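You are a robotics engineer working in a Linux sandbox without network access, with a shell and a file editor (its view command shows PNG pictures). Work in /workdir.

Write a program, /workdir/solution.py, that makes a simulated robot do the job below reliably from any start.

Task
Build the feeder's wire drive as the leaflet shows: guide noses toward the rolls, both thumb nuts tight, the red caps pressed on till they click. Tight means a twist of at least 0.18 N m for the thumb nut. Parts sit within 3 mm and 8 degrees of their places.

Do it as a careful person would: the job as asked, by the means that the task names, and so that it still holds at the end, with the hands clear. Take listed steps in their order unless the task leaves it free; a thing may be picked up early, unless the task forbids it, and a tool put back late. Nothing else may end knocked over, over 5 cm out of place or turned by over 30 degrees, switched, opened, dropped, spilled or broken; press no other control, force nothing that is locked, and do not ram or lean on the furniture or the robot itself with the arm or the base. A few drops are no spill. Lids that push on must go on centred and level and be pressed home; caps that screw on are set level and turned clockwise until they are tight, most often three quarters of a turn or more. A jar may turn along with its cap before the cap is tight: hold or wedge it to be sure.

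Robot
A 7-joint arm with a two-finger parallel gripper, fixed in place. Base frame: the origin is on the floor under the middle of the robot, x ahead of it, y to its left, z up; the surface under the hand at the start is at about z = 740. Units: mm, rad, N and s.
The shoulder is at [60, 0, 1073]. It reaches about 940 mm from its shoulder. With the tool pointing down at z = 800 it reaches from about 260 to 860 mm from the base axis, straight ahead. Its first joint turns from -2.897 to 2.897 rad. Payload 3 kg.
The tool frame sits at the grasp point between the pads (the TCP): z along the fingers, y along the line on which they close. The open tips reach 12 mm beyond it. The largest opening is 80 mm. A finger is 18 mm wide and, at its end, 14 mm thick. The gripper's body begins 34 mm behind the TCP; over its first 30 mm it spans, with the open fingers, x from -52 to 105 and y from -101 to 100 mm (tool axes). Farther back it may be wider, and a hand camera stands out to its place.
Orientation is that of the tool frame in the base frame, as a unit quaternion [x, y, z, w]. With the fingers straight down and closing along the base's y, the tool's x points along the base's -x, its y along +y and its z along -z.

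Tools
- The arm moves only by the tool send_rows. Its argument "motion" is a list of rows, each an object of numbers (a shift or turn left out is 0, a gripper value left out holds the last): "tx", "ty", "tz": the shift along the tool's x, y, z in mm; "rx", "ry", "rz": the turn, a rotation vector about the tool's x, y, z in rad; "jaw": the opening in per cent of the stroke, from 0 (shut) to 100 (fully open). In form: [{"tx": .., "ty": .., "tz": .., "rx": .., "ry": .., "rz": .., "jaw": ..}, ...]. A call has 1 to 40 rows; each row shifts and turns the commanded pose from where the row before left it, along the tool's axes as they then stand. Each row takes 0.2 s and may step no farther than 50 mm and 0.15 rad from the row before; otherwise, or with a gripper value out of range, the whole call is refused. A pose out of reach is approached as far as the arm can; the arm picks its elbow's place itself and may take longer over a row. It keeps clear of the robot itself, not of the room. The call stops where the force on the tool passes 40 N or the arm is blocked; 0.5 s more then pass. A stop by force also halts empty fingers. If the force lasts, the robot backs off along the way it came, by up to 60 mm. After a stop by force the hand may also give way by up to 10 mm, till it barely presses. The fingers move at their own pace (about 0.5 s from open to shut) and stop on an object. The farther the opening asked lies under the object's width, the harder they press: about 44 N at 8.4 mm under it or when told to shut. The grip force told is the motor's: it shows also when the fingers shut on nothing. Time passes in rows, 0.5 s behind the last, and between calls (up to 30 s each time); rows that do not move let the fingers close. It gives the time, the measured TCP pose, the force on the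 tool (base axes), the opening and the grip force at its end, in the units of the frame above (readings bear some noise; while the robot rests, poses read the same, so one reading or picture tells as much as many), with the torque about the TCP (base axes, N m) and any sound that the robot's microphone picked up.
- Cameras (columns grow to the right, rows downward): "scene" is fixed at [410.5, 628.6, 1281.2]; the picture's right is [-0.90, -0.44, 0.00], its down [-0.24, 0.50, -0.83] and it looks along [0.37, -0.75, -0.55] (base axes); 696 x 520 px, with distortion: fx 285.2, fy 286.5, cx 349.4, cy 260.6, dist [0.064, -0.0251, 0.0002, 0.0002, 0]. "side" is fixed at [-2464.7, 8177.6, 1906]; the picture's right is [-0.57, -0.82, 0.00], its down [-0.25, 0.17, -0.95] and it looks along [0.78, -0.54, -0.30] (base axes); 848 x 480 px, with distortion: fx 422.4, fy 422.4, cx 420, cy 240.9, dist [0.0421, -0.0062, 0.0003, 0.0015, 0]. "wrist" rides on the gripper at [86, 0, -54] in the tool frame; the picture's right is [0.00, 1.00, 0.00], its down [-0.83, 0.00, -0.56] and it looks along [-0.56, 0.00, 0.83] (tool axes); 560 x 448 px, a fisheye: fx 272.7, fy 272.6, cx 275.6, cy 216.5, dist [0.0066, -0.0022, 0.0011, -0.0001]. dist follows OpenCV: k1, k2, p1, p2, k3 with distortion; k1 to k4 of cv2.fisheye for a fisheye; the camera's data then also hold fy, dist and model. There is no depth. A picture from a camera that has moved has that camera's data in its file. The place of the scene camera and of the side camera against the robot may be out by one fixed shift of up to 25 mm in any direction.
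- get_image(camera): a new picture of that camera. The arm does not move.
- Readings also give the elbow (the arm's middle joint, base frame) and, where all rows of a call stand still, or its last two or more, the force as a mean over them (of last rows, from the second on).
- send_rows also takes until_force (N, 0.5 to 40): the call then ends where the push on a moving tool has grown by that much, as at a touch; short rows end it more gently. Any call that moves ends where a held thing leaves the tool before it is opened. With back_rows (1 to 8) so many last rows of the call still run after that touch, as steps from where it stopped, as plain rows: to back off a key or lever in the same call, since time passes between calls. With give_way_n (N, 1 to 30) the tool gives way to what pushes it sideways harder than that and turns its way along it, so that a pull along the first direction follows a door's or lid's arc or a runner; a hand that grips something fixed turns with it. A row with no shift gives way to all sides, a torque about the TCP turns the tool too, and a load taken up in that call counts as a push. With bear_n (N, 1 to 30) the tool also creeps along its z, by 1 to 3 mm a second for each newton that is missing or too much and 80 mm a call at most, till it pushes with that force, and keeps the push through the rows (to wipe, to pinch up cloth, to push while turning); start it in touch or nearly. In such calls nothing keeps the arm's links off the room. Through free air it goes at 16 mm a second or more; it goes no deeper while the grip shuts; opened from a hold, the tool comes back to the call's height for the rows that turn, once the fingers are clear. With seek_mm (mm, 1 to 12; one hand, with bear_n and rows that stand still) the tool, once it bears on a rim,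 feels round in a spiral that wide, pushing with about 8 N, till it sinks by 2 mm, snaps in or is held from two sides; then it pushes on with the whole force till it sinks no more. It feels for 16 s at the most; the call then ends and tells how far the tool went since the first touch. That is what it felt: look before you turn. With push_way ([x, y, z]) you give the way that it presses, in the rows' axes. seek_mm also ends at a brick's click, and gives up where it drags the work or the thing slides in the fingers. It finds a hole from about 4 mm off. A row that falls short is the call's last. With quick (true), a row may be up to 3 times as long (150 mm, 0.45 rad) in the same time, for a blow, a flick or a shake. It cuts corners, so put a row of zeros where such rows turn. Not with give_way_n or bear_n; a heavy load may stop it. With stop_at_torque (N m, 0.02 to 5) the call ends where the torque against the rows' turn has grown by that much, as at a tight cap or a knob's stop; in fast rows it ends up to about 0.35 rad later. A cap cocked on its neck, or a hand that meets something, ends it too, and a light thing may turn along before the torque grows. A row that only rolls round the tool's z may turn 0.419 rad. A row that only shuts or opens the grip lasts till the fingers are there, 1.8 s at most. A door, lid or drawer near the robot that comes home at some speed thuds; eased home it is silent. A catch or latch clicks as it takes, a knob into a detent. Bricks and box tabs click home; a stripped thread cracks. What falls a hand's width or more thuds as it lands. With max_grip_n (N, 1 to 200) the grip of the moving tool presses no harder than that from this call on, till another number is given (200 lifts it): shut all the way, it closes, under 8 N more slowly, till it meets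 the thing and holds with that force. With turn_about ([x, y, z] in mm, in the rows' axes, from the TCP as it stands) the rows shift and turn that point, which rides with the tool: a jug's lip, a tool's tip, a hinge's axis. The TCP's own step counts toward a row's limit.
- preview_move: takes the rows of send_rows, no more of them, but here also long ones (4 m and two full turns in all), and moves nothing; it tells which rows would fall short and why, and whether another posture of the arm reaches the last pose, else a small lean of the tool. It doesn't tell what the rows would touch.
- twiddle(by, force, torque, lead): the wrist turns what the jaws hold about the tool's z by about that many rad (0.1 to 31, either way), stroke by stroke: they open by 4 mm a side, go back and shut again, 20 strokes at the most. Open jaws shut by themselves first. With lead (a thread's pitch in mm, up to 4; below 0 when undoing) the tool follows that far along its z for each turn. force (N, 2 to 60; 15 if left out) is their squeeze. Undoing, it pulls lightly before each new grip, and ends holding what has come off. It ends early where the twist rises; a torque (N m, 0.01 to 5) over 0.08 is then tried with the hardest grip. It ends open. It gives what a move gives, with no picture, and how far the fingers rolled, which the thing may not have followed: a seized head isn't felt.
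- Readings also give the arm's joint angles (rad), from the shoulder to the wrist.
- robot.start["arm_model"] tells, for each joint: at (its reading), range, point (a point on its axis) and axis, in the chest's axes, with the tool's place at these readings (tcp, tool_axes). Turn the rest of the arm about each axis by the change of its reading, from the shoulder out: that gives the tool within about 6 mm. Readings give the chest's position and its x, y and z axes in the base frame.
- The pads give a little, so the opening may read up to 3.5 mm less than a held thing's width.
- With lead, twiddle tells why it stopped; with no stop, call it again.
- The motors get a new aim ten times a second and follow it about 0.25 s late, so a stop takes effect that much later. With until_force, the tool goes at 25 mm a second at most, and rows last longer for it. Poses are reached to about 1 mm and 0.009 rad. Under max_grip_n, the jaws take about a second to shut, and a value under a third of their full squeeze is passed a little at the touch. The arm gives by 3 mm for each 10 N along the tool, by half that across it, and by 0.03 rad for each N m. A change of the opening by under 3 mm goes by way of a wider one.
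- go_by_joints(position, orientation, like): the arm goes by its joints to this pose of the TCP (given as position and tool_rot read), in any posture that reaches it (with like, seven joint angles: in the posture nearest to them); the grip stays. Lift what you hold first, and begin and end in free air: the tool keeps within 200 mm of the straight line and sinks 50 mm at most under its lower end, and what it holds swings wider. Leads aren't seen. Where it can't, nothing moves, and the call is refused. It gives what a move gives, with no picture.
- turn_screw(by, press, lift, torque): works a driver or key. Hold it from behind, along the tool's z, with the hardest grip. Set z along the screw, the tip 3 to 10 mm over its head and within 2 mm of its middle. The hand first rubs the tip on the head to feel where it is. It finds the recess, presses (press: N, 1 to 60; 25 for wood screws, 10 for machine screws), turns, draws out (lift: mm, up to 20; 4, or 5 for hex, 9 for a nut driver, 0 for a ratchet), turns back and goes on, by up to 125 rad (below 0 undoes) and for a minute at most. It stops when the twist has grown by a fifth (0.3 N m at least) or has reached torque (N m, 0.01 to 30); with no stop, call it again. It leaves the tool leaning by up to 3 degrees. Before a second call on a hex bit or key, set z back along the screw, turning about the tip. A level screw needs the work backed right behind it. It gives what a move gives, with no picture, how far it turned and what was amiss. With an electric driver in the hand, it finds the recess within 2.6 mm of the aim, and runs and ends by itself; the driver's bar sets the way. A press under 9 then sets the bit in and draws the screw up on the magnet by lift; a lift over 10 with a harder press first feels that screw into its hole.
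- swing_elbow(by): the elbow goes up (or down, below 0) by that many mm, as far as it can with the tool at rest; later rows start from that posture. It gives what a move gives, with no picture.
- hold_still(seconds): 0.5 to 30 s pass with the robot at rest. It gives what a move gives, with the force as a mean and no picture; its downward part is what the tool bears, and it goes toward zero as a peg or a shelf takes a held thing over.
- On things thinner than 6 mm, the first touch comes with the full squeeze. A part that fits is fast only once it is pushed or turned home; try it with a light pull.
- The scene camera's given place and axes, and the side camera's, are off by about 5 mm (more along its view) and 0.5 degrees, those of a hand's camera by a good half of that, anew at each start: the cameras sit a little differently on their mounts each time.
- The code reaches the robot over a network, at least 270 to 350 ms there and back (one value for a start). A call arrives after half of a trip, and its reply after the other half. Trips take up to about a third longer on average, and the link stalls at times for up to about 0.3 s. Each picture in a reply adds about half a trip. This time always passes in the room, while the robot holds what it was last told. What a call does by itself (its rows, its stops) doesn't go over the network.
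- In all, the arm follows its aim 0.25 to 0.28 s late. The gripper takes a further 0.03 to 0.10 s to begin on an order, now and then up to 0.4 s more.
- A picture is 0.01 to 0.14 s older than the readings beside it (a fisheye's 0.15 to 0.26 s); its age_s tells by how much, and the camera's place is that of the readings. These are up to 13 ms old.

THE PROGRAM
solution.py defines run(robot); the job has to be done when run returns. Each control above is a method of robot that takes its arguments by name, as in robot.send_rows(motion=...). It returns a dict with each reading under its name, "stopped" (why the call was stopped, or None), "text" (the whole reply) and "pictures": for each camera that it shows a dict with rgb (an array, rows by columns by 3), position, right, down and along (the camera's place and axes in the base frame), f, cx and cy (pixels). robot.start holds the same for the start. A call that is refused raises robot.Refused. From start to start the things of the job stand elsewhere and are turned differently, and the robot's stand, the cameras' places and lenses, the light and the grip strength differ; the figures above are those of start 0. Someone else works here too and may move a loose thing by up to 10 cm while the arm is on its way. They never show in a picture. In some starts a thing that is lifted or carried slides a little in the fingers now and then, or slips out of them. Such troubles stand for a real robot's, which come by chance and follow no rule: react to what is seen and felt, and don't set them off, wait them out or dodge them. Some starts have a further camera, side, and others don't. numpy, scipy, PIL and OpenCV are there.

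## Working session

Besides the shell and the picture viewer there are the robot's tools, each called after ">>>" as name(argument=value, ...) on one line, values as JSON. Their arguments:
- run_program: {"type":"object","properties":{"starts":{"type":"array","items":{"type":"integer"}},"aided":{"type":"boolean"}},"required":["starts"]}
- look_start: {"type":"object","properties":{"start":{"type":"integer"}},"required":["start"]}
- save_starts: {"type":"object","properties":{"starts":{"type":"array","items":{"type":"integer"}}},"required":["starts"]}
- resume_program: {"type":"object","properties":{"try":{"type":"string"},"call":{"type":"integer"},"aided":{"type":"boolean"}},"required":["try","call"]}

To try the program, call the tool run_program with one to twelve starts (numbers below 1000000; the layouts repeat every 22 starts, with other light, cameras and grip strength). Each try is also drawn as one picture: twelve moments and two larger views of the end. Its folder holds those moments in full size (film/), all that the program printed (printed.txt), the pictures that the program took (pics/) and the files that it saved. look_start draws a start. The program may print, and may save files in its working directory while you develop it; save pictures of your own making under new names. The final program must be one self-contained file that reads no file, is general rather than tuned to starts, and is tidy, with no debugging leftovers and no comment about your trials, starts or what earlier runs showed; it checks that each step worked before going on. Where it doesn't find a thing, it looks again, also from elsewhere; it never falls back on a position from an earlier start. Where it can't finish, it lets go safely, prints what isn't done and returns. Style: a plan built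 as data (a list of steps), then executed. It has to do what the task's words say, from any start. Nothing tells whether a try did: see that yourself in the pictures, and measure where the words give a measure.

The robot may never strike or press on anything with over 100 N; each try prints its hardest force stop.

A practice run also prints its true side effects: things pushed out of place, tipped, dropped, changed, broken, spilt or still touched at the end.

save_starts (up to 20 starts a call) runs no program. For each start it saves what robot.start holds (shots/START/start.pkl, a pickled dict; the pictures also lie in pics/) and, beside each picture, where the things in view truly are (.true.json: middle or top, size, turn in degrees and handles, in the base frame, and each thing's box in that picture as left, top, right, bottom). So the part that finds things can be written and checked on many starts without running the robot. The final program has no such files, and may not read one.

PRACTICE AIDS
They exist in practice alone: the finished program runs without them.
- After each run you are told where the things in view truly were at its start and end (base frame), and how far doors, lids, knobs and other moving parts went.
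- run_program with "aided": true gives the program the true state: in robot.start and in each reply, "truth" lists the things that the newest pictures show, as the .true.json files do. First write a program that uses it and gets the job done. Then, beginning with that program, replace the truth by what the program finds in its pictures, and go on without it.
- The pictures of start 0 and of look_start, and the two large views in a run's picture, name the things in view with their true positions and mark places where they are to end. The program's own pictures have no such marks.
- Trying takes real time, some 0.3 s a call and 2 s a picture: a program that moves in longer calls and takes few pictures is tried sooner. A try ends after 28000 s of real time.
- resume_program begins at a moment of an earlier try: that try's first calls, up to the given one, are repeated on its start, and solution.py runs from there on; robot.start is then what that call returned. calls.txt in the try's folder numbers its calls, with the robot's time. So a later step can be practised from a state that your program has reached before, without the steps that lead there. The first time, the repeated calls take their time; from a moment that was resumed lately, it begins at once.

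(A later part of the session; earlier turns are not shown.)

```bash
cd /workdir && cat src/c_vision.py src/d_finding.py
```

```text
# ------------------------------------------------------------------------------------ vision

class View:
    """One picture with its camera's model and the hand that stands in it."""

    def __init__(self, picture, tool=None, width=80):
        self.rgb = np.ascontiguousarray(picture["rgb"]).astype(np.float32)
        axes = np.array([picture["right"], picture["down"], picture["along"]], float).T
        self.told = pose(picture["position"], Rotation.from_matrix(axes).as_rotvec())
        self.frame, self.tool, self.width = self.told, tool, width
        self.focal = np.array([picture["f"], picture.get("fy", picture["f"])], float)
        self.centre = np.array([picture["cx"], picture["cy"]], float)
        self.lens = np.array(picture.get("dist", np.zeros(5)), float)
        self.fisheye = picture.get("model") == "fisheye"
        self.tone = cv2.GaussianBlur((self.rgb + 12) ** 0.6 * 9, (0, 0), 0.6)
        across, down = (cv2.Scharr(self.tone, -1, dx, 1 - dx) / 32 for dx in (1, 0))
        power = (across ** 2 + down ** 2).mean(-1) + 16
        self.grain = np.dstack([(across ** 2 - down ** 2).mean(-1) / power,
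                                (2 * across * down).mean(-1) / power])

    @property
    def eye(self):
        return self.frame[:3, 3]

    def project(self, points):
        local = (points - self.eye) @ self.frame[:3, :3]
        off_axis = norm(local[..., :2], axis=-1) + 1e-9
        angle = np.arctan2(off_axis, local[..., 2])
        if self.fisheye:
            spread = angle * np.polyval([*self.lens[3::-1], 1], angle ** 2)
        else:
            slope = np.tan(np.minimum(angle, 1.05))
            spread = slope * np.polyval([*self.lens[[4, 1, 0]], 1], slope ** 2)
        return self.centre + self.focal * local[..., :2] * (spread / off_axis)[..., None]

    def covers(self, points):
        """Which points fall into the picture."""
        pixels = self.project(points)
        inside = ((pixels > 3) & (pixels < np.array(self.rgb.shape[1::-1]) - 4)).all(-1)
        return inside & (unit(points - self.eye) @ self.frame[:3, 2] > np.cos(1.05))

    def sees(self, points, screens=()):
        """Which points fall into the picture with neither the hand nor a screen before them."""
        seen = self.covers(points)
        if self.tool is not None:
            screens = [Body(gripper_shape(round(self.width)), self.tool), *screens]
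        for body in screens:
            seen &= ~body.blocks(points, self.eye)
        return seen


def sample(image, pixels):
    flat = pixels.reshape(len(pixels), -1, 2).astype(np.float32)
    values = cv2.remap(image, flat, None, cv2.INTER_LINEAR, borderMode=cv2.BORDER_REPLICATE)
    return values.reshape(pixels.shape[:-1] + image.shape[2:])


def seen_edges(view, body, screens, most=2000):
    """A body's visible edge points: in its own frame, in the picture, and their normals there."""
    edges = body.shape.edges(apply(inv(body.frame), view.eye))
    edges = edges[::1 + len(edges) // most]
    edges = edges[view.sees(apply(body.frame, edges[:, :3]), screens)]
    placed = carried(body.frame, edges)
    pixels = view.project(placed[:, :3])
    along = unit(view.project(placed[:, :3] + 0.1 * placed[:, 3:]) - pixels)
    return edges[:, :3], pixels, along[:, ::-1] * (1, -1)


def agreement(view, pixels, normals):
    """Near 1 where the picture has an edge with that normal, 0 on average elsewhere."""
    grain = sample(view.grain, pixels)
    nx, ny = normals[..., 0], normals[..., 1]
    return grain[..., 0] * (nx * nx - ny * ny) + grain[..., 1] * 2 * nx * ny


def evidence(views, body, screens=()):
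    """The agreement of each visible edge point in each view."""
    scores = []
    for view in views:
        _, pixels, normals = seen_edges(view, body, screens)
        if len(pixels):
            scores.extend(agreement(view, pixels, normals))
    return scores


def likeness(views, body, screens=()):
    """How well a body's edges show in the views, from 0 to 1."""
    scores = evidence(views, body, screens)
    return sum(scores) / (len(scores) + 5)


def match_edges(view, body, screens, reach):
    """Pairs each visible edge point with the best edge within `reach` pixels across it."""
    points, pixels, normals = seen_edges(view, body, screens)
    if not len(points):
        return points, pixels, normals, np.zeros(0)
    offsets = np.arange(-reach - 1, reach + 1.1, 0.5)
    line = pixels[:, None] + offsets[:, None] * normals[:, None]
    along = (normals[:, ::-1] * (-1, 1))[:, None]
    profile = np.mean([sample(view.tone, line + step * along) for step in (-1, 0, 1)], 0)
    slope = norm(profile[:, 2:] - profile[:, :-2], axis=-1)
    before, here, after = slope[:, :-2], slope[:, 1:-1], slope[:, 2:]
    offsets = offsets[2:-2]
    merit = (here >= before) * (here > after) * here ** 2 / (here ** 2 + 100)
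    best = np.arange(len(points)), (merit * np.exp(-(offsets / reach) ** 2)).argmax(1)
    fine = 0.25 * (after - before)[best] / ((2 * here - before - after)[best] + 1e-6)
    found = offsets[best[1]] + np.clip(fine, -0.25, 0.25)
    targets = pixels + found[:, None] * normals
    weights = np.sqrt(merit[best] * np.clip(agreement(view, targets, normals), 0, 1))
    return points, targets, normals, weights


def ground_grid(centre, half, cell):
    steps = np.arange(-half, half + cell / 2, cell)
    xs, ys = np.meshgrid(steps, steps)
    return centre + np.dstack([xs, ys, 0 * xs])


def search(views, body, half, cell, yaws=(0,), screens=()):
    """Tries a body at a grid of level shifts. Gives the best for each yaw, the likeliest first."""
    shifts, found = ground_grid(np.zeros(3), half, cell).reshape(-1, 3), []
    for yaw in yaws:
        turned = body.at(moved(body.frame, turn=yaw * Z, about=body.pivot))
        total, count = np.zeros(len(shifts)), 5
        for view in views:
            points, pixels, normals = seen_edges(view, turned, screens, 150)
            if len(points):
                points = apply(turned.frame, points)
                rates = np.array([view.project(points + axis) - pixels for axis in (X, Y, Z)])
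                total += agreement(view, pixels + np.tensordot(shifts, rates, 1), normals).sum(1)
                count += len(points)
        found.append((total.max() / count, moved(turned.frame, shifts[total.argmax()])))
    return [body.at(frame) for _, frame in sorted(found, key=lambda entry: -entry[0])]


def fit(views, body, place, freedom, screens=(), reaches=(4, 3, 2, 1.5), guesses=None):
    """Fits a body's edges to the views. `place` turns parameters into the body's pose, and
    `freedom` tells by how much each of them is expected to differ from 0. `guesses` may give
    the body as it appears in each view."""
    freedom = np.array(freedom, float)
    values, ones = np.zeros(len(freedom)), np.eye(len(freedom))

    def misfit(values):
        frame = place(values * freedom)
        return np.concatenate([
            ((view.project(apply(frame, points)) - targets) * normals).sum(1) * weights
            for view, (points, targets, normals, weights) in zip(views, matches)])

    for reach in reaches:
        placed = [body.at(place(values * freedom))] * len(views)
        matches = [match_edges(view, guess, screens, reach)
                   for view, guess in zip(views, guesses or placed)]
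        errors, guesses = misfit(values), None
        rates = np.array([misfit(values + 1e-3 * one) - errors for one in ones]) / 1e-3
        for _ in range(6):
            trust = rates / (1 + (3 * errors / reach) ** 2)
            step = -np.linalg.solve(trust @ rates.T + 0.1 * ones, trust @ errors + 0.1 * values)
            values, errors = values + step, errors + step @ rates
    return body.at(place(values * freedom))


def adjust(views, body, freedom, screens=(), reaches=(4, 3, 2, 1.5), axes=np.eye(4)):
    """Fits a body that may shift along and turn about the axes of a frame."""
    def place(values):
        return moved(body.frame, *(values.reshape(2, 3) @ axes[:3, :3].T), about=body.middle)

    return fit(views, body, place, freedom, screens, reaches)


# ------------------------------------------------------------------------------ finding things

CELL = 4.0
LEVEL = (4, 4, 0, 0, 0, 0.1)
PAINTS = ("red", "blue", "brass", "green", "dark", "light", "shade", "table")


def best_match(grid, half, yaws, score):
    """The best pose of a pattern on a grid; `score` is given the pattern's own coordinates."""
    patch, found = ground_grid(np.zeros(3), half, CELL), []
    for yaw in yaws:
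        scores = score(patch @ heading(yaw), abs(patch @ heading(yaw + np.pi / 2)))
        best = np.unravel_index(scores.argmax(), scores.shape)
        found.append((scores[best], pose(grid[best], yaw * Z)))
    return max(found, key=lambda entry: entry[0])


def contrast(image, inner, outer):
    return cv2.filter2D(image, -1, inner / inner.sum() - outer / outer.sum())


def spot_feeder(view, centre, half):
    """Looks for the grey plate with its white label. Gives a score (over 1 is clear) and a pose."""
    grid = ground_grid(centre, half, CELL)
    colour = sample(view.rgb, view.project(grid)) * view.covers(grid)[..., None]
    red, blue, light = colour[..., 0], colour[..., 2], colour.mean(-1)
    grey = ((blue > 0.86 * red) & (blue < 1.5 * red) & (light > 25)).astype(np.float32)

    def score(x, y):
        beyond, off_label = np.maximum(abs(x) - 62, y - 111), np.maximum(abs(x + 55) - 6, y - 50)
        label = contrast(np.log(light + 10), off_label < 0,
                         (off_label > 4) & (x < -35) & (beyond < -1))
        return (contrast(grey, beyond < -2, (beyond > 4) & (beyond < 24))
                + 0.6 * np.clip(label, -0.5, 0.5))

    return best_match(grid, 176, turns(90), score)


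def tint(colour):
    """Red against green, green against blue, and brightness, as logarithms."""
    return np.log(colour + 10) @ np.array([[1, 0, 1 / 3], [-1, 1, 1 / 3], [0, -1, 1 / 3]])


def table_tint(views, feeder):
    points = apply(feeder.frame, ground_grid(-PLATE_HEIGHT * Z, 160, 8).reshape(-1, 3))
    colours = [sample(view.rgb, view.project(points))[view.sees(points, [feeder])]
               for view in views]
    return np.median(tint(np.vstack(colours)), 0)


def paint_map(views, grid, screens, table, rise=0):
    """For each cell, at a rise above it, the share of the views that show each paint."""
    flat = grid.reshape(-1, 3) + rise * Z
    counts = np.zeros((len(flat), len(PAINTS)), np.float32)
    for view in views:
        sights = view.eye - flat
        seen = np.flatnonzero(norm(sights[:, :2], axis=1) < 1.6 * sights[:, 2])
        below = flat[seen] - rise * sights[seen] / sights[seen, 2:]
        seen = seen[view.sees(below, screens)]
        column, row = view.project(flat[seen]).round().astype(int).T
        red, yellow, bright = (tint(view.rgb[row, column]) - table).T
        neutral = red + yellow < -0.3
        tests = [red > 0.45, yellow < -0.58, (yellow > 0.32) & (red > -0.2),
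                 red < 0.6 * yellow - 0.2, neutral & (bright < -0.7), neutral, bright < -0.7]
        counts[seen, np.select(tests, range(len(tests)), len(tests))] += 1
    return (counts / (counts.sum(1, keepdims=True) + 0.3)).reshape(grid.shape[:2] + (-1,))


def table_top(shares):
    """Which cells of a map of the paints lie on the table."""
    bare = cv2.erode(np.uint8(shares[..., -1] > 0.5), np.ones((3, 3)))
    _, labels, stats, _ = cv2.connectedComponentsWithStats(bare)
    bare = np.uint8(labels == 1 + stats[1:, cv2.CC_STAT_AREA].argmax())
    return cv2.fillConvexPoly(bare, cv2.convexHull(cv2.findNonZero(bare)), 1) > 0


def find_leaflet(views, feeder, table):
    """The leaflet that stands behind the feeder, or None."""
    grid = ground_grid(apply(feeder.frame, (200, 0, -PLATE_HEIGHT)), 480, CELL)
    shares = paint_map(views, grid, [feeder], table)
    covered = shares.any(-1) - 2 * (shares[..., PAINTS.index("shade"):].sum(-1) > 0.2)

    def score(x, y):
        beyond = np.maximum(-x, y - 210)
        return contrast(np.float32(covered), (beyond < 0) & (x < 60),
                        (beyond > 0) & (beyond < 30) & (x < 60))

    yaws = bearing(feeder.frame[:3, 0]) + np.arange(-40, 41, 2) * DEG
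    leaflet = Body(LEAFLET, best_match(grid, 256, yaws, score)[1] @ spin(LEAFLET_LEAN * Y))
    leaflet = search(views, leaflet, 24, 2, np.arange(-2, 3) * DEG, [feeder])[0]
    leaflet = adjust(views, leaflet, LEVEL, [feeder])
    return leaflet if likeness(views, leaflet, [feeder]) > 0.5 else None


def visibility(view, body, screens):
    return view.sees(body.hull[::3], screens).mean()


def clearest(views, body, screens, count=4):
    """The views that show the most of a body, and show it largest."""
    def worth(view):
        return visibility(view, body, screens) ** 2 / norm(view.eye - body.middle)

    return sorted(views, key=worth, reverse=True)[:count]


def locate(views, part, screens, half=14):
    """Fits a part in any yaw near where it is thought to be. Gives a score near 1 and the part."""
    yaws = np.arange(0, 2 * np.pi / len(part.kind.turns) - 0.1, 10 * DEG)
    guesses = search(views, part, half, 1.4, yaws, screens)[:3]
    guesses.append(part.at(moved(guesses[0].frame, turn=np.pi * Z, about=guesses[0].pivot)))
    fits = [adjust(views, guess, LEVEL, screens, (3, 2, 1.5)) for guess in guesses]
    best = max(fits, key=lambda fitted: sum(evidence(views, fitted, screens)))
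    return likeness(views, best, screens) / part.kind.likeness, best


def peaks(image, least, most):
    """Rows and columns of the highest local maxima."""
    cells = np.argwhere((image > least) & (image == cv2.dilate(image, np.ones((7, 7)))))
    return sorted(map(tuple, cells), key=lambda cell: -image[cell])[:most]


def find_parts(views, grid, shares, screens, wanted):
    """Finds the wanted kinds of parts where a map of the paints shows their colours."""
    parts = []
    for kind in KINDS:
        count, found = sum(other is kind for other in wanted), []
        blur = 0.28 * (kind.shape.high - kind.shape.low)[:2].min() / CELL + 0.5
        share = cv2.GaussianBlur(shares[..., PAINTS.index(kind.paint)], (0, 0), blur)
        for cell in peaks(share, 0.08, 12 if count else 0):
            part = Body(kind.shape, pose(grid[cell]), kind)
            others = parts + [other for _, other in found]
            if all(other.distance(part.pivot) > 5 for other in others + screens):
                score, part = locate(clearest(views, part, screens), part, screens)
                if score > 0.55 and all(part.gap(other, 0) > -2 for other in others):
                    found.append((score * share[cell] ** 0.5, part))
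        parts += [part for _, part in sorted(found, key=lambda entry: -entry[0])[:count]]
        DBG.append((kind.name, sorted([round(float(s),2) for s,_ in found])[::-1],count))
    return parts
DBG=[]
```

```bash
cd /workdir && cat src/e_arm.py src/f_eye.py src/g_bench.py
```

```text
# --------------------------------------------------------------------------------------- arm

DOWN = spin(np.pi * Y)
STROKE = 80.0


class Trouble(Exception):
    """A step did not go as planned."""


def downward(position, yaw, pitch=0.0):
    """A tool pose with the fingers down and the camera behind them; pitch swings them ahead."""
    return pose(position, yaw * Z) @ spin(-pitch * Y) @ DOWN


def lean_of(tool):
    return swing(-Z, tool[:3, 2])


def yaw_of(tool):
    return bearing(-(spin(-lean_of(tool)) @ tool)[:3, 0])


def between(first, second, share):
    step = inv(first) @ second
    return first @ pose(share * step[:3, 3], share * rotvec(step))


class Chain:
    """The arm's kinematics."""

    def __init__(self, start):
        model = start["arm_model"]
        chest = pose(start["chest position"])
        self.rest, self.limits = np.array(model["at"]), np.array(model["range"])
        self.points, self.axes = apply(chest, model["point"]), unit(np.array(model["axis"]))
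        turn = Rotation.from_matrix(np.array(model["tool_axes"]).T).as_rotvec()
        self.tool = chest @ pose(model["tcp"], turn)
        self.shoulder, elbow, wrist = self.points[[1, 3, 5]]
        self.span = norm(elbow - self.shoulder) + norm(wrist - elbow)
        wrist = apply(inv(self.tool), wrist)
        self.wrist_back, self.wrist_aside = -wrist[2], norm(wrist[:2])

    def forward(self, joints):
        """The tool's pose, and each joint's axis and a point on it."""
        frame, axes, points = np.eye(4), [], []
        for axis, point, angle in zip(self.axes, self.points, joints - self.rest):
            axes.append(frame[:3, :3] @ axis)
            points.append(apply(frame, point))
            joint = spin(angle * axis)
            joint[:3, 3] = point - joint[:3, :3] @ point
            frame = frame @ joint
        return frame @ self.tool, np.array(axes), np.array(points)

    def spare_reach(self, tool):
        x, y, z = apply(inv(tool), self.shoulder)
        return self.span - np.hypot(z + self.wrist_back, np.hypot(x, y) - self.wrist_aside)

    def azimuth(self, point):
        return bearing(point - self.shoulder)

    def twist(self, tool):
        """The tool's yaw against the arm's direction, counted within the wrist's range."""
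        middle = -self.limits[6].mean()
        return middle + wrap(yaw_of(tool) - self.azimuth(tool[:3, 3]) - middle)

    def above(self, tool, height, radius=np.inf):
        """A pose lifted to a height, and drawn in to a radius or as far as the reach needs."""
        inward = (self.shoulder - tool[:3, 3]) * (1, 1, 0)
        tool = moved(tool, max(0, height - tool[2, 3]) * Z)
        need = max(0, norm(inward) - radius, 1.2 * (8 - self.spare_reach(tool)))
        return moved(tool, need * unit(inward))

    def posture(self, tool, spare=4.0):
        """Joint angles with the elbow up and clear of the joints' ends, or None."""
        if self.spare_reach(tool) < spare:
            return None
        joints = np.array([self.azimuth(tool[:3, 3]), 0.6, 0, 1.7, 0, 0.9, -self.twist(tool)])
        ease = np.array([1, 1, 0.3, 1, 1, 1, 1])
        for _ in range(25):
            now, axes, points = self.forward(joints)
            error = np.r_[(tool - now)[:3, 3] / 300, rotvec(tool @ inv(now))]
            if norm(error) < 1e-3:
                room = np.minimum(joints - self.limits[:, 0], self.limits[:, 1] - joints)
                return joints if room.min() > 0.1 and abs(joints[2]) < 1.0 else None
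            rates = np.hstack([np.cross(axes, now[:3, 3] - points) / 300, axes]).T * ease
            step = ease * (rates.T @ np.linalg.solve(rates @ rates.T + 1e-4 * np.eye(6), error))
            joints = joints + step / max(1, abs(step).max() / 0.4)
        return None


class Arm:
    """Moves the tool through poses and keeps the newest readings."""

    def __init__(self, robot):
        self.robot, self.chain, self.sounds = robot, Chain(robot.start), []
        self.read(robot.start)

    def read(self, reply):
        self.text, self.stopped = reply["text"], reply["stopped"]
        self.tool = pose(reply["position"], Rotation.from_quat(reply["tool_rot"]).as_rotvec())
        self.width, self.joints = reply["gripper_width"], np.array(reply["joint angles"])
        self.force = np.array(reply.get("mean force", reply["force"]), float)
        self.torque = np.array(reply["wrist_torque"], float)
        self.sounds += re.findall(r"\w+", " ".join(re.findall("heard: (.*)", self.text)))

    def rows(self, poses, step, turn):
        rows, last = [], self.tool
        for target in poses:
            distance, angle = apart(last, target)
            count, first = int(max(distance / step, angle / turn)) + 1, last
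            for index in range(count):
                here = between(first, target, (index + 1) / count)
                change = inv(last) @ here
                values = np.r_[change[:3, 3], rotvec(change)].round(6).tolist()
                rows.append(dict(zip(("tx", "ty", "tz", "rx", "ry", "rz"), values)))
                last = here
        return rows

    def send(self, poses, jaw=None, step=40, turn=0.14, **options):
        """Goes through the poses; tells whether the last was reached."""
        rows = self.rows(poses, step, turn)
        slack = 4 + 0.02 * apart(self.tool, poses[-1])[0]
        if jaw is not None:
            rows[0]["jaw"] = float(np.clip(100 * jaw / STROKE, 0, 100))
        for first in range(0, len(rows), 40):
            self.read(self.robot.send_rows(motion=rows[first:first + 40], **options))
            if self.stopped or "out of reach" in self.text:
                return False
        return all(np.less(apart(self.tool, poses[-1]), (slack, 0.04)))

    def move(self, poses, **options):
        if not self.send(poses, **options):
            raise Trouble(f"the hand did not arrive ({self.stopped or 'it fell short'})")

    def settle(self, target, **options):
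        """Moves to a pose and corrects what is left over."""
        for _ in range(3):
            self.move([target], **options)
            if norm((target - self.tool)[:3, 3] * (1, 1, 0.5)) < 0.4:
                break

    def rest(self, rows=2, **options):
        self.send([self.tool] * rows, **options)

    def swing_to(self, target):
        """Goes by the joints, in stages where the way is long. Both ends must be in free air."""
        first, last = self.joints, self.chain.posture(target)
        stages = int((abs(last - first) / (0.8, 0.9, 0.9, 1.3, 1.5, 1.5, 7)).max()) + 1
        for stage in range(1, stages + 1):
            joints = first + (last - first) * stage / stages
            tool = target if stage == stages else self.chain.forward(joints)[0]
            self.read(self.robot.go_by_joints(
                position=tool[:3, 3].tolist(), like=joints.tolist(),
                orientation=Rotation.from_matrix(tool[:3, :3]).as_quat().tolist()))
            if self.stopped:
                raise Trouble(f"the hand did not arrive ({self.stopped})")

class Eye:
    """The wrist camera, with its true place on the hand."""

    def __init__(self, arm):
        self.arm = arm
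        self.mount = inv(arm.tool) @ View(arm.robot.start["pictures"]["wrist"]).told
        self.offset, self.correction = np.zeros(3), np.eye(4)

    def look(self):
        picture = self.arm.robot.get_image(camera="wrist")["pictures"]["wrist"]
        return self.corrected(View(picture, self.arm.tool, self.arm.width))

    def corrected(self, view):
        view.frame = pose(-self.offset) @ view.told @ self.correction
        return view

    def tool_in(self, view):
        """The tool's pose in a view; the picture's data tell it more finely than the readings."""
        return view.frame @ inv(self.mount @ self.correction)

    def facing(self, target, yaw, pitch, distance, lead=20 * DEG):
        """The tool pose that shows the target at a distance and at an angle off the tool's z."""
        sight = distance * np.array([-np.sin(lead), 0, np.cos(lead)])
        return downward(target, yaw, pitch) @ pose(-self.mount[:3, 3] - sight)

    def calibrate(self, views, feeder):
        """Fits the camera's place on the hand and the feeder's pose to views from all round."""
        turns = Rotation.from_matrix([(inv(view.tool) @ view.told)[:3, :3] for view in views])
        lever = np.linalg.lstsq(
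            np.vstack([np.c_[view.tool[:3, :3], X, Y] for view in views]),
            np.concatenate([(view.told - view.tool)[:3, 3] for view in views]), rcond=None)[0]
        self.mount, self.offset = pose(lever[:3], turns.mean().as_rotvec()), np.r_[lever[3:], 0]

        def place(values):
            self.correction = pose(values[4:7], values[7:])
            for view in views:
                self.corrected(view)
            return moved(feeder.frame, values[:3], values[3] * Z)

        guesses = [search([view], feeder, 16, 1)[0] for view in views]
        guesses = [adjust([view], guess, (5, 5, 5, 0, 0, 0.03))
                   for view, guess in zip(views, guesses)]
        return fit(views, feeder, place, (10, 10, 10, 0.1, 2, 2, 4, 0.006, 0.006, 0.006),
                   reaches=(6, 3, 2, 1.5, 1.5), guesses=guesses)


# ---------------------------------------------------------------------------------- planning

BITE = 6.0
BACK_OFF = pose(-50 * Z)

# In the part's frame: where the open hand goes, and where it is once the fingers have shut.
Grasp = namedtuple("Grasp", "tool hold width opening")


def grasp_of(part, grip, side, pitch=0, roll=0, yaw=0, ahead=0, aside=0, rise=0):
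    """A grasp that may lean and lie off the middle; shutting undoes its roll, yaw and aside."""
    point = apply(part.frame, grip.point) + rise * Z
    square = bearing(part.frame[:3, :3] @ grip.axis) + side * np.pi / 2
    back = inv(part.frame)
    hold = back @ downward(point, square, pitch) @ pose((ahead, 0, -BITE))
    tool = (back @ downward(point, square + yaw, pitch) @ spin(roll * X)
            @ pose((ahead, aside, -BITE)))
    x, y, z = apply(inv(tool), part.shape.hull).T
    half = abs(y[(abs(x) < 12) & (z < 12.5)]).max(initial=grip.width / 2)
    return Grasp(tool, hold, grip.width, 2 * round(half) + 10)


def level_grips(part, grips):
    return [(grip, side) for grip in grips for side in (-1, 1)
            if abs(part.frame[2, :3] @ grip.axis) < 0.12]


def way_out(tool):
    """Poses on the way from a grasp back along the fingers and then up."""
    return [moved(tool @ pose(-back * Z), up * Z)
            for back, up in ((0, 0), (12, 0), (30, 0), (50, 0), (50, 35), (50, 75))]


class Bench:
    """What stands where, and how the hand gets about in between."""

    def __init__(self, chain, feeder):
        self.chain, self.feeder = chain, feeder
        self.fixed, self.loose, self.spots = [feeder], [], []
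        self.random = np.random.default_rng(0)

    @property
    def table(self):
        return self.feeder.frame[2, 3] - PLATE_HEIGHT

    def things(self, but=None):
        return self.fixed + [part for part in self.loose if part is not but]

    def room(self, shape, frames, but=None, enough=8):
        """The least distance that a shape keeps from all things at these poses."""
        for frame, thing in itertools.product(frames, self.things(but)):
            enough = Body(shape, frame).gap(thing, enough)
        return enough

    def shortfall(self, part, grasp, but):
        """By how many mm a grasp lacks reach or room (0 if it can be made), and its room."""
        tool, hand = part.frame @ grasp.tool, hand_shape(min(grasp.opening, STROKE))
        shut = Body(gripper_shape(grasp.width + 2), part.frame @ grasp.hold)
        lacks = [grasp.opening - STROKE - 3, 5 - self.chain.spare_reach(tool),
                 self.table + 1.8 - apply(tool, hand.hull)[:, 2].min(), 0.3 - shut.gap(part, 1),
                 3 - self.room(hand, [tool], but, 3)]
        if max(lacks) > 0:
            return 10 + np.maximum(lacks, 0).sum(), 0
        path = way_out(tool)
        room = self.room(hand, path, but)
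        carried_room = self.room(part.shape, [step @ inv(grasp.hold) for step in path[1:]], but, 2)
        lacks = [3 - room, 1.5 - carried_room]
        lacks += [20 * (self.chain.posture(step) is None)
                  for step in (tool, self.chain.above(tool @ BACK_OFF, self.table + TRAVEL))]
        return np.maximum(lacks, 0).sum(), room

    def upright_grasps(self, part, but):
        """The grasps from straight above that can be made, the handiest first."""
        grasps = [grasp_of(part, *choice) for choice in level_grips(part, part.kind.grips)]
        grasps.sort(key=lambda grasp: abs(self.chain.twist(part.frame @ grasp.tool) - 0.2))
        tight = []
        for grasp in grasps:
            lack, room = self.shortfall(part, grasp, but)
            if not lack and room < 7:
                tight.append(grasp)
            elif not lack:
                yield grasp
        yield from tight

    def any_grasp(self, part):
        """The least awkward grasp that can be made, found by narrowing down random ones."""
        choices = level_grips(part, part.kind.grips + part.kind.spare_grips)

        def rated(choice, shares):
            grip, side = choices[choice]
            values = np.clip(shares, (-1,) * 5 + (0,), 1) * (0.9, 0.35, grip.play, 5, 20, grip.rise)
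            grasp = grasp_of(part, grip, side, *values)
            lack, room = self.shortfall(part, grasp, part)
            cost = abs(values) @ (2, 12, 3, 0.25, 0.15, 0.25) + 0.4 * (8 - room)
            spare = not any(grip is usual for usual in part.kind.grips)
            return cost + spare + 3 * lack + 100 * (lack > 0), choice, shares, grasp, values

        tries = [rated(self.random.integers(len(choices)), self.random.normal(0, 0.45, 6))
                 for _ in range(500)]
        for spread in (0.4, 0.3, 0.25, 0.2, 0.15, 0.1, 0.1):
            tries.sort(key=lambda entry: entry[0])
            tries = tries[:30] + [rated(choice, shares + self.random.normal(0, spread, 6))
                                  for _, choice, shares, *_ in tries[:30] * 5]
        best = min(tries, key=lambda entry: entry[0])
        DBG.append((best[0],choices[best[1]][0].width,best[4]/[DEG,DEG,DEG,1,1,1]))
        return best[3] if best[0] < 100 else None

    def route(self, start, end, width, load=None):
        """A clear way between two poses: the legs before and after a swing of the joints."""
        chain = self.chain
        for height, radius in itertools.product((TRAVEL, TRAVEL + 60), (np.inf, 680, 560)):
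            ups, downs = ([chain.above(tool, self.table + height, limit)
                           for limit in (np.inf, radius)] for tool in (start, end))
            first, last = chain.posture(ups[1]), chain.posture(downs[1])
            if first is None or last is None:
                continue
            path = [chain.forward(joints)[0] for joints in np.linspace(first, last, 16)[1:-1]]
            if self.room(hand_shape(round(width)), path) >= 8 and (
                    load is None or self.room(load.shape, path @ load.frame) >= 8):
                return ups, downs[::-1] + [end]
        raise Trouble("there is no clear way for the hand")
TRAVEL=165
```

```bash
cd /workdir && cat dev.py mont.py tmp/plantest.py tmp/survey.py tmp/harness.py tmp/findtest.py tmp/par.sh; ls runs/020_start3 runs/020_start3/*/ | head -60; nproc; free -g
```

```text
import glob,pickle,json,time
for _f in sorted(glob.glob('/workdir/src/[a-y]_*.py')): exec(compile(open(_f).read(),_f,'exec'))
from mont import mont
np.set_printoptions(suppress=True,linewidth=200,precision=2)
def loadpic(png):
    p=json.load(open(png[:-4]+'.json')); p['rgb']=cv2.imread(png)[...,::-1].copy(); return p
def reppose(rep): return pose(rep['position'],Rotation.from_quat(rep['tool_rot']).as_rotvec())
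def draw(view,bodies,zoom=2,screens=(),crop=None,gain=1.4,allsolids=False,size=None):
    im=np.uint8(255*(view.rgb[...,::-1]/255)**(1/gain)); o=np.zeros(2)
    if crop is not None:
        c=view.project(np.array(crop[0],float)); r=crop[1]*view.focal[0]/norm(crop[0]-view.eye); zoom=(size or 300)/2/r; o=c-r
        im=cv2.warpAffine(im,np.array([[zoom,0,-o[0]*zoom],[0,zoom,-o[1]*zoom]]),(size or 300,size or 300),flags=cv2.INTER_CUBIC)
    else: im=cv2.warpAffine(im,np.array([[zoom,0,0.],[0,zoom,0]]),(int(im.shape[1]*zoom),int(im.shape[0]*zoom)),flags=cv2.INTER_CUBIC)
    for b in bodies:
        if allsolids: b=Body(Shape(b.shape.solids,b.shape.marks),b.frame)
        for p in seen_edges(view,b,screens)[1]: cv2.circle(im,np.int32((p-o)*zoom*16),12,(255,255,0),-1,cv2.LINE_AA,4)
    return im
KSH={'roll hub':HUB,'drive roll':ROLL,'thumb nut':NUT,'keeper cap':CAP,'twin guide':TWIN_GUIDE,'end guide':END_GUIDE,'pressure arm':ARM}
def from_truth(t):
    sh=KSH[t['name']]; kind=t['name']
    if not isinstance(sh,Shape): kind=sh; sh=sh.shape
    yaw=(t['yaw']+(90 if t['name']=='pressure arm' else 0))*DEG
    return Body(sh,pose([*t['centre'][:2],t['foot_top_z'][0]],yaw*Z)@pose(-sh.middle*[1,1,0]),kind)
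SURV={**{s:f'/workdir/runs/009_start{s}' for s in (22,1,2,4,5,7,8,9,10)},**{s:f'/workdir/runs/020_start{s}' for s in (3,6,11,12,13,15,16,17,18,19,20,21)}}
def load_survey(st):
    import os
    log,F,mount,off,corr,start=pickle.load(open(SURV[st]+'/log.pkl','rb'))
    eye=Eye.__new__(Eye); eye.mount=mount; eye.offset=np.zeros(3); eye.correction=np.eye(4)
    views=[View(p,t,w) for tag,p,t,w,tr in log]; c=f'/workdir/tmp/cal_{st}.pkl'
    if not os.path.exists(c):
        cal=[v for v,l in zip(views,log) if l[0]!='survey']
        if st==12: F=F@spin(np.pi*Z)
        if st==10: F=pose(F[:3,3])
        f=eye.calibrate(cal,Body(FEEDER,F)); pickle.dump((f.frame,eye.mount,eye.offset,eye.correction),open(c,'wb'))
    F,eye.mount,eye.offset,eye.correction=pickle.load(open(c,'rb'))
    truth=[]
    for t in [t for l in log for t in l[4]]+start.get('truth',[]):
        if 'centre' in t and not any(u['name']==t['name'] and norm(np.subtract(u['centre'],t['centre']))<8 for u in truth): truth.append(t)
    return [eye.corrected(v) for v in views],Body(FEEDER,F),truth,eye,start
import cv2,numpy as np,sys
def mont(files,out,cols,w):
    ims=[]
    for f in files:
        im=cv2.imread(f) if isinstance(f,str) else f
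        ims.append(im)
    h=int(w*ims[0].shape[0]/ims[0].shape[1])
    ims=[cv2.resize(i,(w,h),interpolation=cv2.INTER_AREA if w<i.shape[1] else cv2.INTER_CUBIC) for i in ims]
    while len(ims)%cols: ims.append(np.zeros_like(ims[0]))
    cv2.imwrite(out,np.vstack([np.hstack(ims[i:i+cols]) for i in range(0,len(ims),cols)]))
if __name__=='__main__':
    mont(sys.argv[4:],sys.argv[1],int(sys.argv[2]),int(sys.argv[3]))
exec(open('/workdir/dev.py').read())
import sys
KN={k.name:k for k in KINDS}
chain=Chain(pickle.load(open('shots/0/start.pkl','rb')))
for st in [int(a) for a in sys.argv[1:]] or sorted(SURV):
    F,L,P=pickle.load(open(f'tmp/world_{st}.pkl','rb')); F[2,3]=802; b=Bench(chain,Body(FEEDER,F)); b.fixed.append(Body(LEAFLET,L)); b.loose=[Body(KN[k].shape,fr,KN[k]) for k,fr in P]; t0=time.time(); msg=[]
    for p in b.loose:
        if next(b.upright_grasps(p,p),None): continue
        g=b.any_grasp(p); c,w,v=DBG[-1]; r=inv(F)@p.frame
        msg.append(f"{p.kind.name[-4:]}({r[0,3]:.0f},{r[1,3]:.0f}) {c:.1f}"+(f" w{w} {v.round().astype(int).tolist()}".replace(', ',',') if c>3.5 else ''))
    print(st,'%.0fs'%(time.time()-t0),'; '.join(msg),flush=True)

import pickle
def run(robot):
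    np.set_printoptions(suppress=True,precision=2)
    a=Arm(robot); eye=Eye(a); log=[]; truth={}
    def look(tag):
        r=robot.get_image(camera='wrist'); p=r['pictures']['wrist']; log.append((tag,p,a.tool,a.width,r['truth']))
        return eye.corrected(View(p,a.tool,a.width))
    def go(t,h=900):
        if not a.send(a.route(a.tool,t,h)): print('short',apart(a.tool,t),a.text[-200:])
        a.straighten()
    s,F=max([spot_feeder(View(robot.start['pictures'][c]),802*Z,1000) for c in ('scene','wrist')],key=lambda e:e[0])
    az=a.chain.azimuth(F[:3,3])
    go(eye.facing(F[:3,3],az,0,300)); v=look('first')
    s2,F=spot_feeder(v,F[:3,3],240)
    f=adjust([v],Body(FEEDER,F),[10,10,10,0,0,.1],reaches=(10,6,4,2)); views=[v]
    for yaw,pitch,d,lead in ((0,10,170,25),(-85,20,210,30),(-85,-25,200,10),(-40,0,150,35),(40,0,150,35),(85,20,210,30),(85,-25,200,10),(175,0,200,35)):
        t=eye.facing(f.frame[:3,3],az+yaw*DEG,pitch*DEG,d,lead*DEG)
        if a.chain.posture(t) is None: print('no',yaw); continue
        go(t,900); views.append(look('cal'))
    f=eye.calibrate(views,f)
    print(f.frame[:3,3],'%.2f'%(bearing(f.frame[:3,0])/DEG),'%.2f'%likeness(views,f))
    for da,r,pitch in ((30,540,-15),(28,760,-5),(0,760,-5),(-28,760,-5),(-30,540,-15),(0,540,-15)):
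        go(downward(a.chain.shoulder*[1,1,0]+r*heading(az+da*DEG)+1000*Z,az+da*DEG,pitch*DEG)); look('survey')
    pickle.dump((log,f.frame,eye.mount,eye.offset,eye.correction,robot.start),open('log.pkl','wb'))

import pickle,re
KINDS={'roll hub':HUB,'drive roll':ROLL,'thumb nut':NUT,'keeper cap':CAP,'twin guide':TWIN_GUIDE,'end guide':END_GUIDE,'pressure arm':ARM}
def from_truth(t):
    sh=KINDS[t['name']]; yaw=(t['yaw']+(90 if sh is ARM else 0))*DEG
    return Body(sh,pose([*t['centre'][:2],t['foot_top_z'][0]],yaw*Z)@pose(-sh.middle*[1,1,0]),t['name'])
class H:
    def __init__(s,robot,state=None):
        np.set_printoptions(suppress=True,precision=2,linewidth=200)
        s.robot=robot; s.a=Arm(robot) if 'arm_model' in robot.start else None; s.log=[]; s.truth=[]
        if state:
            st=pickle.load(open(state,'rb')); robot.start.update({k:v for k,v in st['start'].items() if k in('arm_model','pictures')}); s.a=Arm(robot)
            s.eye=Eye(s.a); s.eye.mount,s.eye.offset,s.eye.correction=st['eye']; s.f=Body(FEEDER,st['F']); s.truth=st['truth']
        else: s.eye=Eye(s.a); s.note(robot.start.get('truth',[])); s.cal()
    def note(s,tr):
        for t in tr:
            if t['name'] in KINDS and not any(u['name']==t['name'] and norm(np.subtract(u['centre'],t['centre']))<8 for u in s.truth): s.truth.append(t)
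    def look(s,tag):
        a=s.a; r=s.robot.get_image(camera='wrist'); p=r['pictures']['wrist']; s.last=r.get('truth',[]); s.log.append((tag,p,a.tool,a.width,s.last))
        if tag=='cal': s.note(s.last)
        return s.eye.corrected(View(p,a.tool,a.width))
    def go(s,t,h=900,**k): a=s.a; a.move(a.route(a.tool,t,h),**k)
    def cal(s):
        a,eye,robot=s.a,s.eye,s.robot
        _,F=max([spot_feeder(View(robot.start['pictures'][c]),802*Z,1000) for c in ('scene','wrist')],key=lambda e:e[0])
        az=a.chain.azimuth(F[:3,3]); s.go(eye.facing(F[:3,3],az,0,300)); a.straighten(); v=s.look('cal')
        _,F=spot_feeder(v,F[:3,3],240); f=adjust([v],Body(FEEDER,F),[10,10,10,0,0,.1],reaches=(10,6,4,2)); views=[v]
        for yaw,pitch,d,lead in ((0,15,170,25),(-85,-15,190,15),(-40,0,150,35),(40,0,150,35),(85,-15,190,15),(175,0,200,35)):
            s.go(eye.facing(f.frame[:3,3],az+yaw*DEG,pitch*DEG,d,lead*DEG),880); a.straighten(); views.append(s.look('cal'))
        s.f=eye.calibrate(views,f); print('feeder',s.f.frame[:3,3],bearing(s.f.frame[:3,0])/DEG,likeness(views,s.f))
        pickle.dump(dict(start=robot.start,eye=(eye.mount,eye.offset,eye.correction),F=s.f.frame,truth=s.truth),open('state.pkl','wb'))
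    def save(s): pickle.dump(s.log,open('log.pkl','wb'))
    def rel(s,fr,base=None):
        r=inv(s.f.frame if base is None else base)@fr; return '%s %s'%(r[:3,3],rotvec(r)/DEG)
    def say(s,tag,full=False):
        a=s.a; extra=[l for l in a.text.split('\n') if not re.match(r'(time|position|tool_rot|force|mean force|wrist_torque|gripper_width|finger_force|joint|elbow|chest)',l)]
        print(tag,(inv(s.f.frame)@a.tool)[:3,3],'F',a.force,'T',a.torque,'w',a.width,re.sub('; the commanded.*','',' | '.join(extra))[:400])
    def tr(s,name,near):
        ts=[t for t in s.last if t['name']==name]
        if not ts: return None
        t=min(ts,key=lambda t:norm(t['centre']-near)); return apply(inv(s.f.frame),t['centre']),t['yaw'],t['tilt'],np.array(t['foot_top_z'])-802
    def pick(s,name,near,grip,width,yaws=None,open_by=14):
        """grip: tool pose in part frame"""
        a,eye=s.a,s.eye
        b=from_truth(min([t for t in s.truth if t['name']==name],key=lambda t:norm(np.array(t['centre'][:2])-near)))
        b=min([b.at(b.frame@spin(y*DEG*Z)) for y in yaws],key=lambda c:abs(a.chain.twist(c.frame@grip)-.3))
        b.frame[2,3]=s.f.frame[2,3]-62; g=b.frame@grip
        s.go(g@pose([0,0,-110]),jaw=min(80,width+open_by)); a.straighten(); a.move([g@pose([0,0,-50])]); v=s.look('pre')
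        b=adjust([v],search([v],b,3,.5),[3,3,0,0,0,.05]); g=b.frame@grip; print(name,'like %.2f'%likeness([v],b),b.frame[:3,3])
        a.settle(g,step=15); a.rest(3,jaw=0); s.say(' shut'); s.look('shut')
        s.hold=inv(a.tool)@b.frame; s.hold[1,3]=inv(grip)[1,3]; s.hold0=s.hold; s.b=b
        a.move([g@pose([0,0,-60])]); s.inhand('lift')
    def inhand(s,tag):
        v=s.look(tag); t=s.eye.tool_in(v); b=adjust([v],s.b.at(t@s.hold),[1,1,1,.02,.02,.02],axes=t); s.hold=inv(t)@b.frame
        print(' ',tag,'like %.2f'%likeness([v],b),s.rel(s.hold,s.hold0),s.tr(b.kind,b.middle)); return v
    def place(s,seat,hover,until=6,over=3,seek=3.5):
        a=s.a; S=s.f.frame@seat
        s.go(S@pose([0,0,hover+40])@inv(s.hold0)); a.straighten(); a.settle(S@pose([0,0,hover])@inv(s.hold0)); s.inhand('hover')
        a.send([S@pose([0,0,-over])@inv(s.hold0)],step=2.5,until_force=until); print('  part',s.rel(a.tool@s.hold0,S))
        if (inv(S)@a.tool@s.hold0)[2,3]>seek: a.rest(12,bear_n=10,seek_mm=5); s.say(' seek'); print('  part',s.rel(a.tool@s.hold0,S))
        s.inhand('down')
    def release(s,by=10):
        a=s.a; a.rest(3,jaw=a.width+by); s.say(' open'); p=a.tool@s.hold; up=moved(a.tool,55*Z); a.send([up]) or (print('  left?',a.stopped),a.move([up])); s.look('after'); print('  truth',s.tr(s.b.kind,p[:3,3]))
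def G(x,y,z,yaw=0,pitch=0): return downward([x,y,z],yaw*DEG,pitch*DEG)
def S(x,y,z,yaw=0): return pose([x,y,z],yaw*DEG*Z)
ANY=range(0,360,15)
exec(open('/workdir/dev.py').read())
import sys
ims=[]
for st in [int(a) for a in sys.argv[1:]] or sorted(SURV):
    views,f,truth,eye,start=load_survey(st); DBG.clear()
    table=table_tint(views[:-6],f); L=find_leaflet(views[:-6],f,table); t1=time.time()
    grid=ground_grid(apply(f.frame,[0,0,-62]),600,CELL)
    shares=paint_map(views,grid,[f,L],table,16); shares*=(table_top(shares)&(norm(grid[...,:2]-[60,0],axis=-1)<915))[...,None]
    found=find_parts(views,grid,shares,[f,L],KINDS+[k for k in KINDS if k is not K_TWIN])
    parts=[from_truth(t) for t in truth if t['name'] in KSH]; got=set()
    for b in found:
        i=np.argmin([norm(p.middle-b.middle) for p in parts]); p=parts[i]; d=norm((p.middle-b.middle)[:2]); dy=wrap(bearing(p.frame[:3,0])-bearing(b.frame[:3,0]),2*np.pi/len(b.kind.turns))/DEG
        if p.kind==b.kind.name and d<4 and abs(dy)<10: got.add(i)
    print(st,'%.0fs'%(time.time()-t1),[(n[-5:],s) for n,s,c in DBG if len(s)!=c],[(p.kind,p.middle.round()) for i,p in enumerate(parts) if i not in got] or '')
    pickle.dump((f.frame,L.frame,[(p.kind,p.frame) for p in parts]),open(f'tmp/world_{st}.pkl','wb'))
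    ims.append(np.uint8(shares@np.array([[0,0,255],[255,0,0],[0,220,255],[0,255,0],[255,0,255],[255,255,255],[30,30,30],[60,90,120]])))
mont(ims[:4],'tmp/v.png',4,400)
(OMP_NUM_THREADS=1 python3 -u $1 1 2 3 4 5 6 7 8 9 10 11 > tmp/o1.txt 2>&1 &  OMP_NUM_THREADS=1 python3 -u $1 12 13 15 16 17 18 19 20 21 22 > tmp/o2.txt 2>&1; wait); cat tmp/o1.txt tmp/o2.txt
runs/020_start3:
calls.txt
film
film.png
log.pkl
pics
printed.txt
solution.py

runs/020_start3/film/:
00_0s.png
01_7s.png
02_15s.png
03_21s.png
04_28s.png
05_34s.png
06_42s.png
07_53s.png
08_61s.png
09_67s.png
10_74s.png
11_75s.png

runs/020_start3/pics/:
000_scene.json
000_scene.png
000_side.json
000_side.png
000_wrist.json
000_wrist.png
003_wrist.json
003_wrist.png
005_wrist.json
005_wrist.png
009_wrist.json
009_wrist.png
012_wrist.json
012_wrist.png
014_wrist.json
014_wrist.png
018_wrist.json
018_wrist.png
021_wrist.json
021_wrist.png
023_wrist.json
023_wrist.png
027_wrist.json
027_wrist.png
030_wrist.json
030_wrist.png
032_wrist.json
032_wrist.png
035_wrist.json
035_wrist.png
039_wrist.json
039_wrist.png
041_wrist.json
041_wrist.png
044_wrist.json
044_wrist.png
2
               total        used        free      shared  buff/cache   available
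Mem:               3           0           3           0           0           3
Swap:              0           0           0
```

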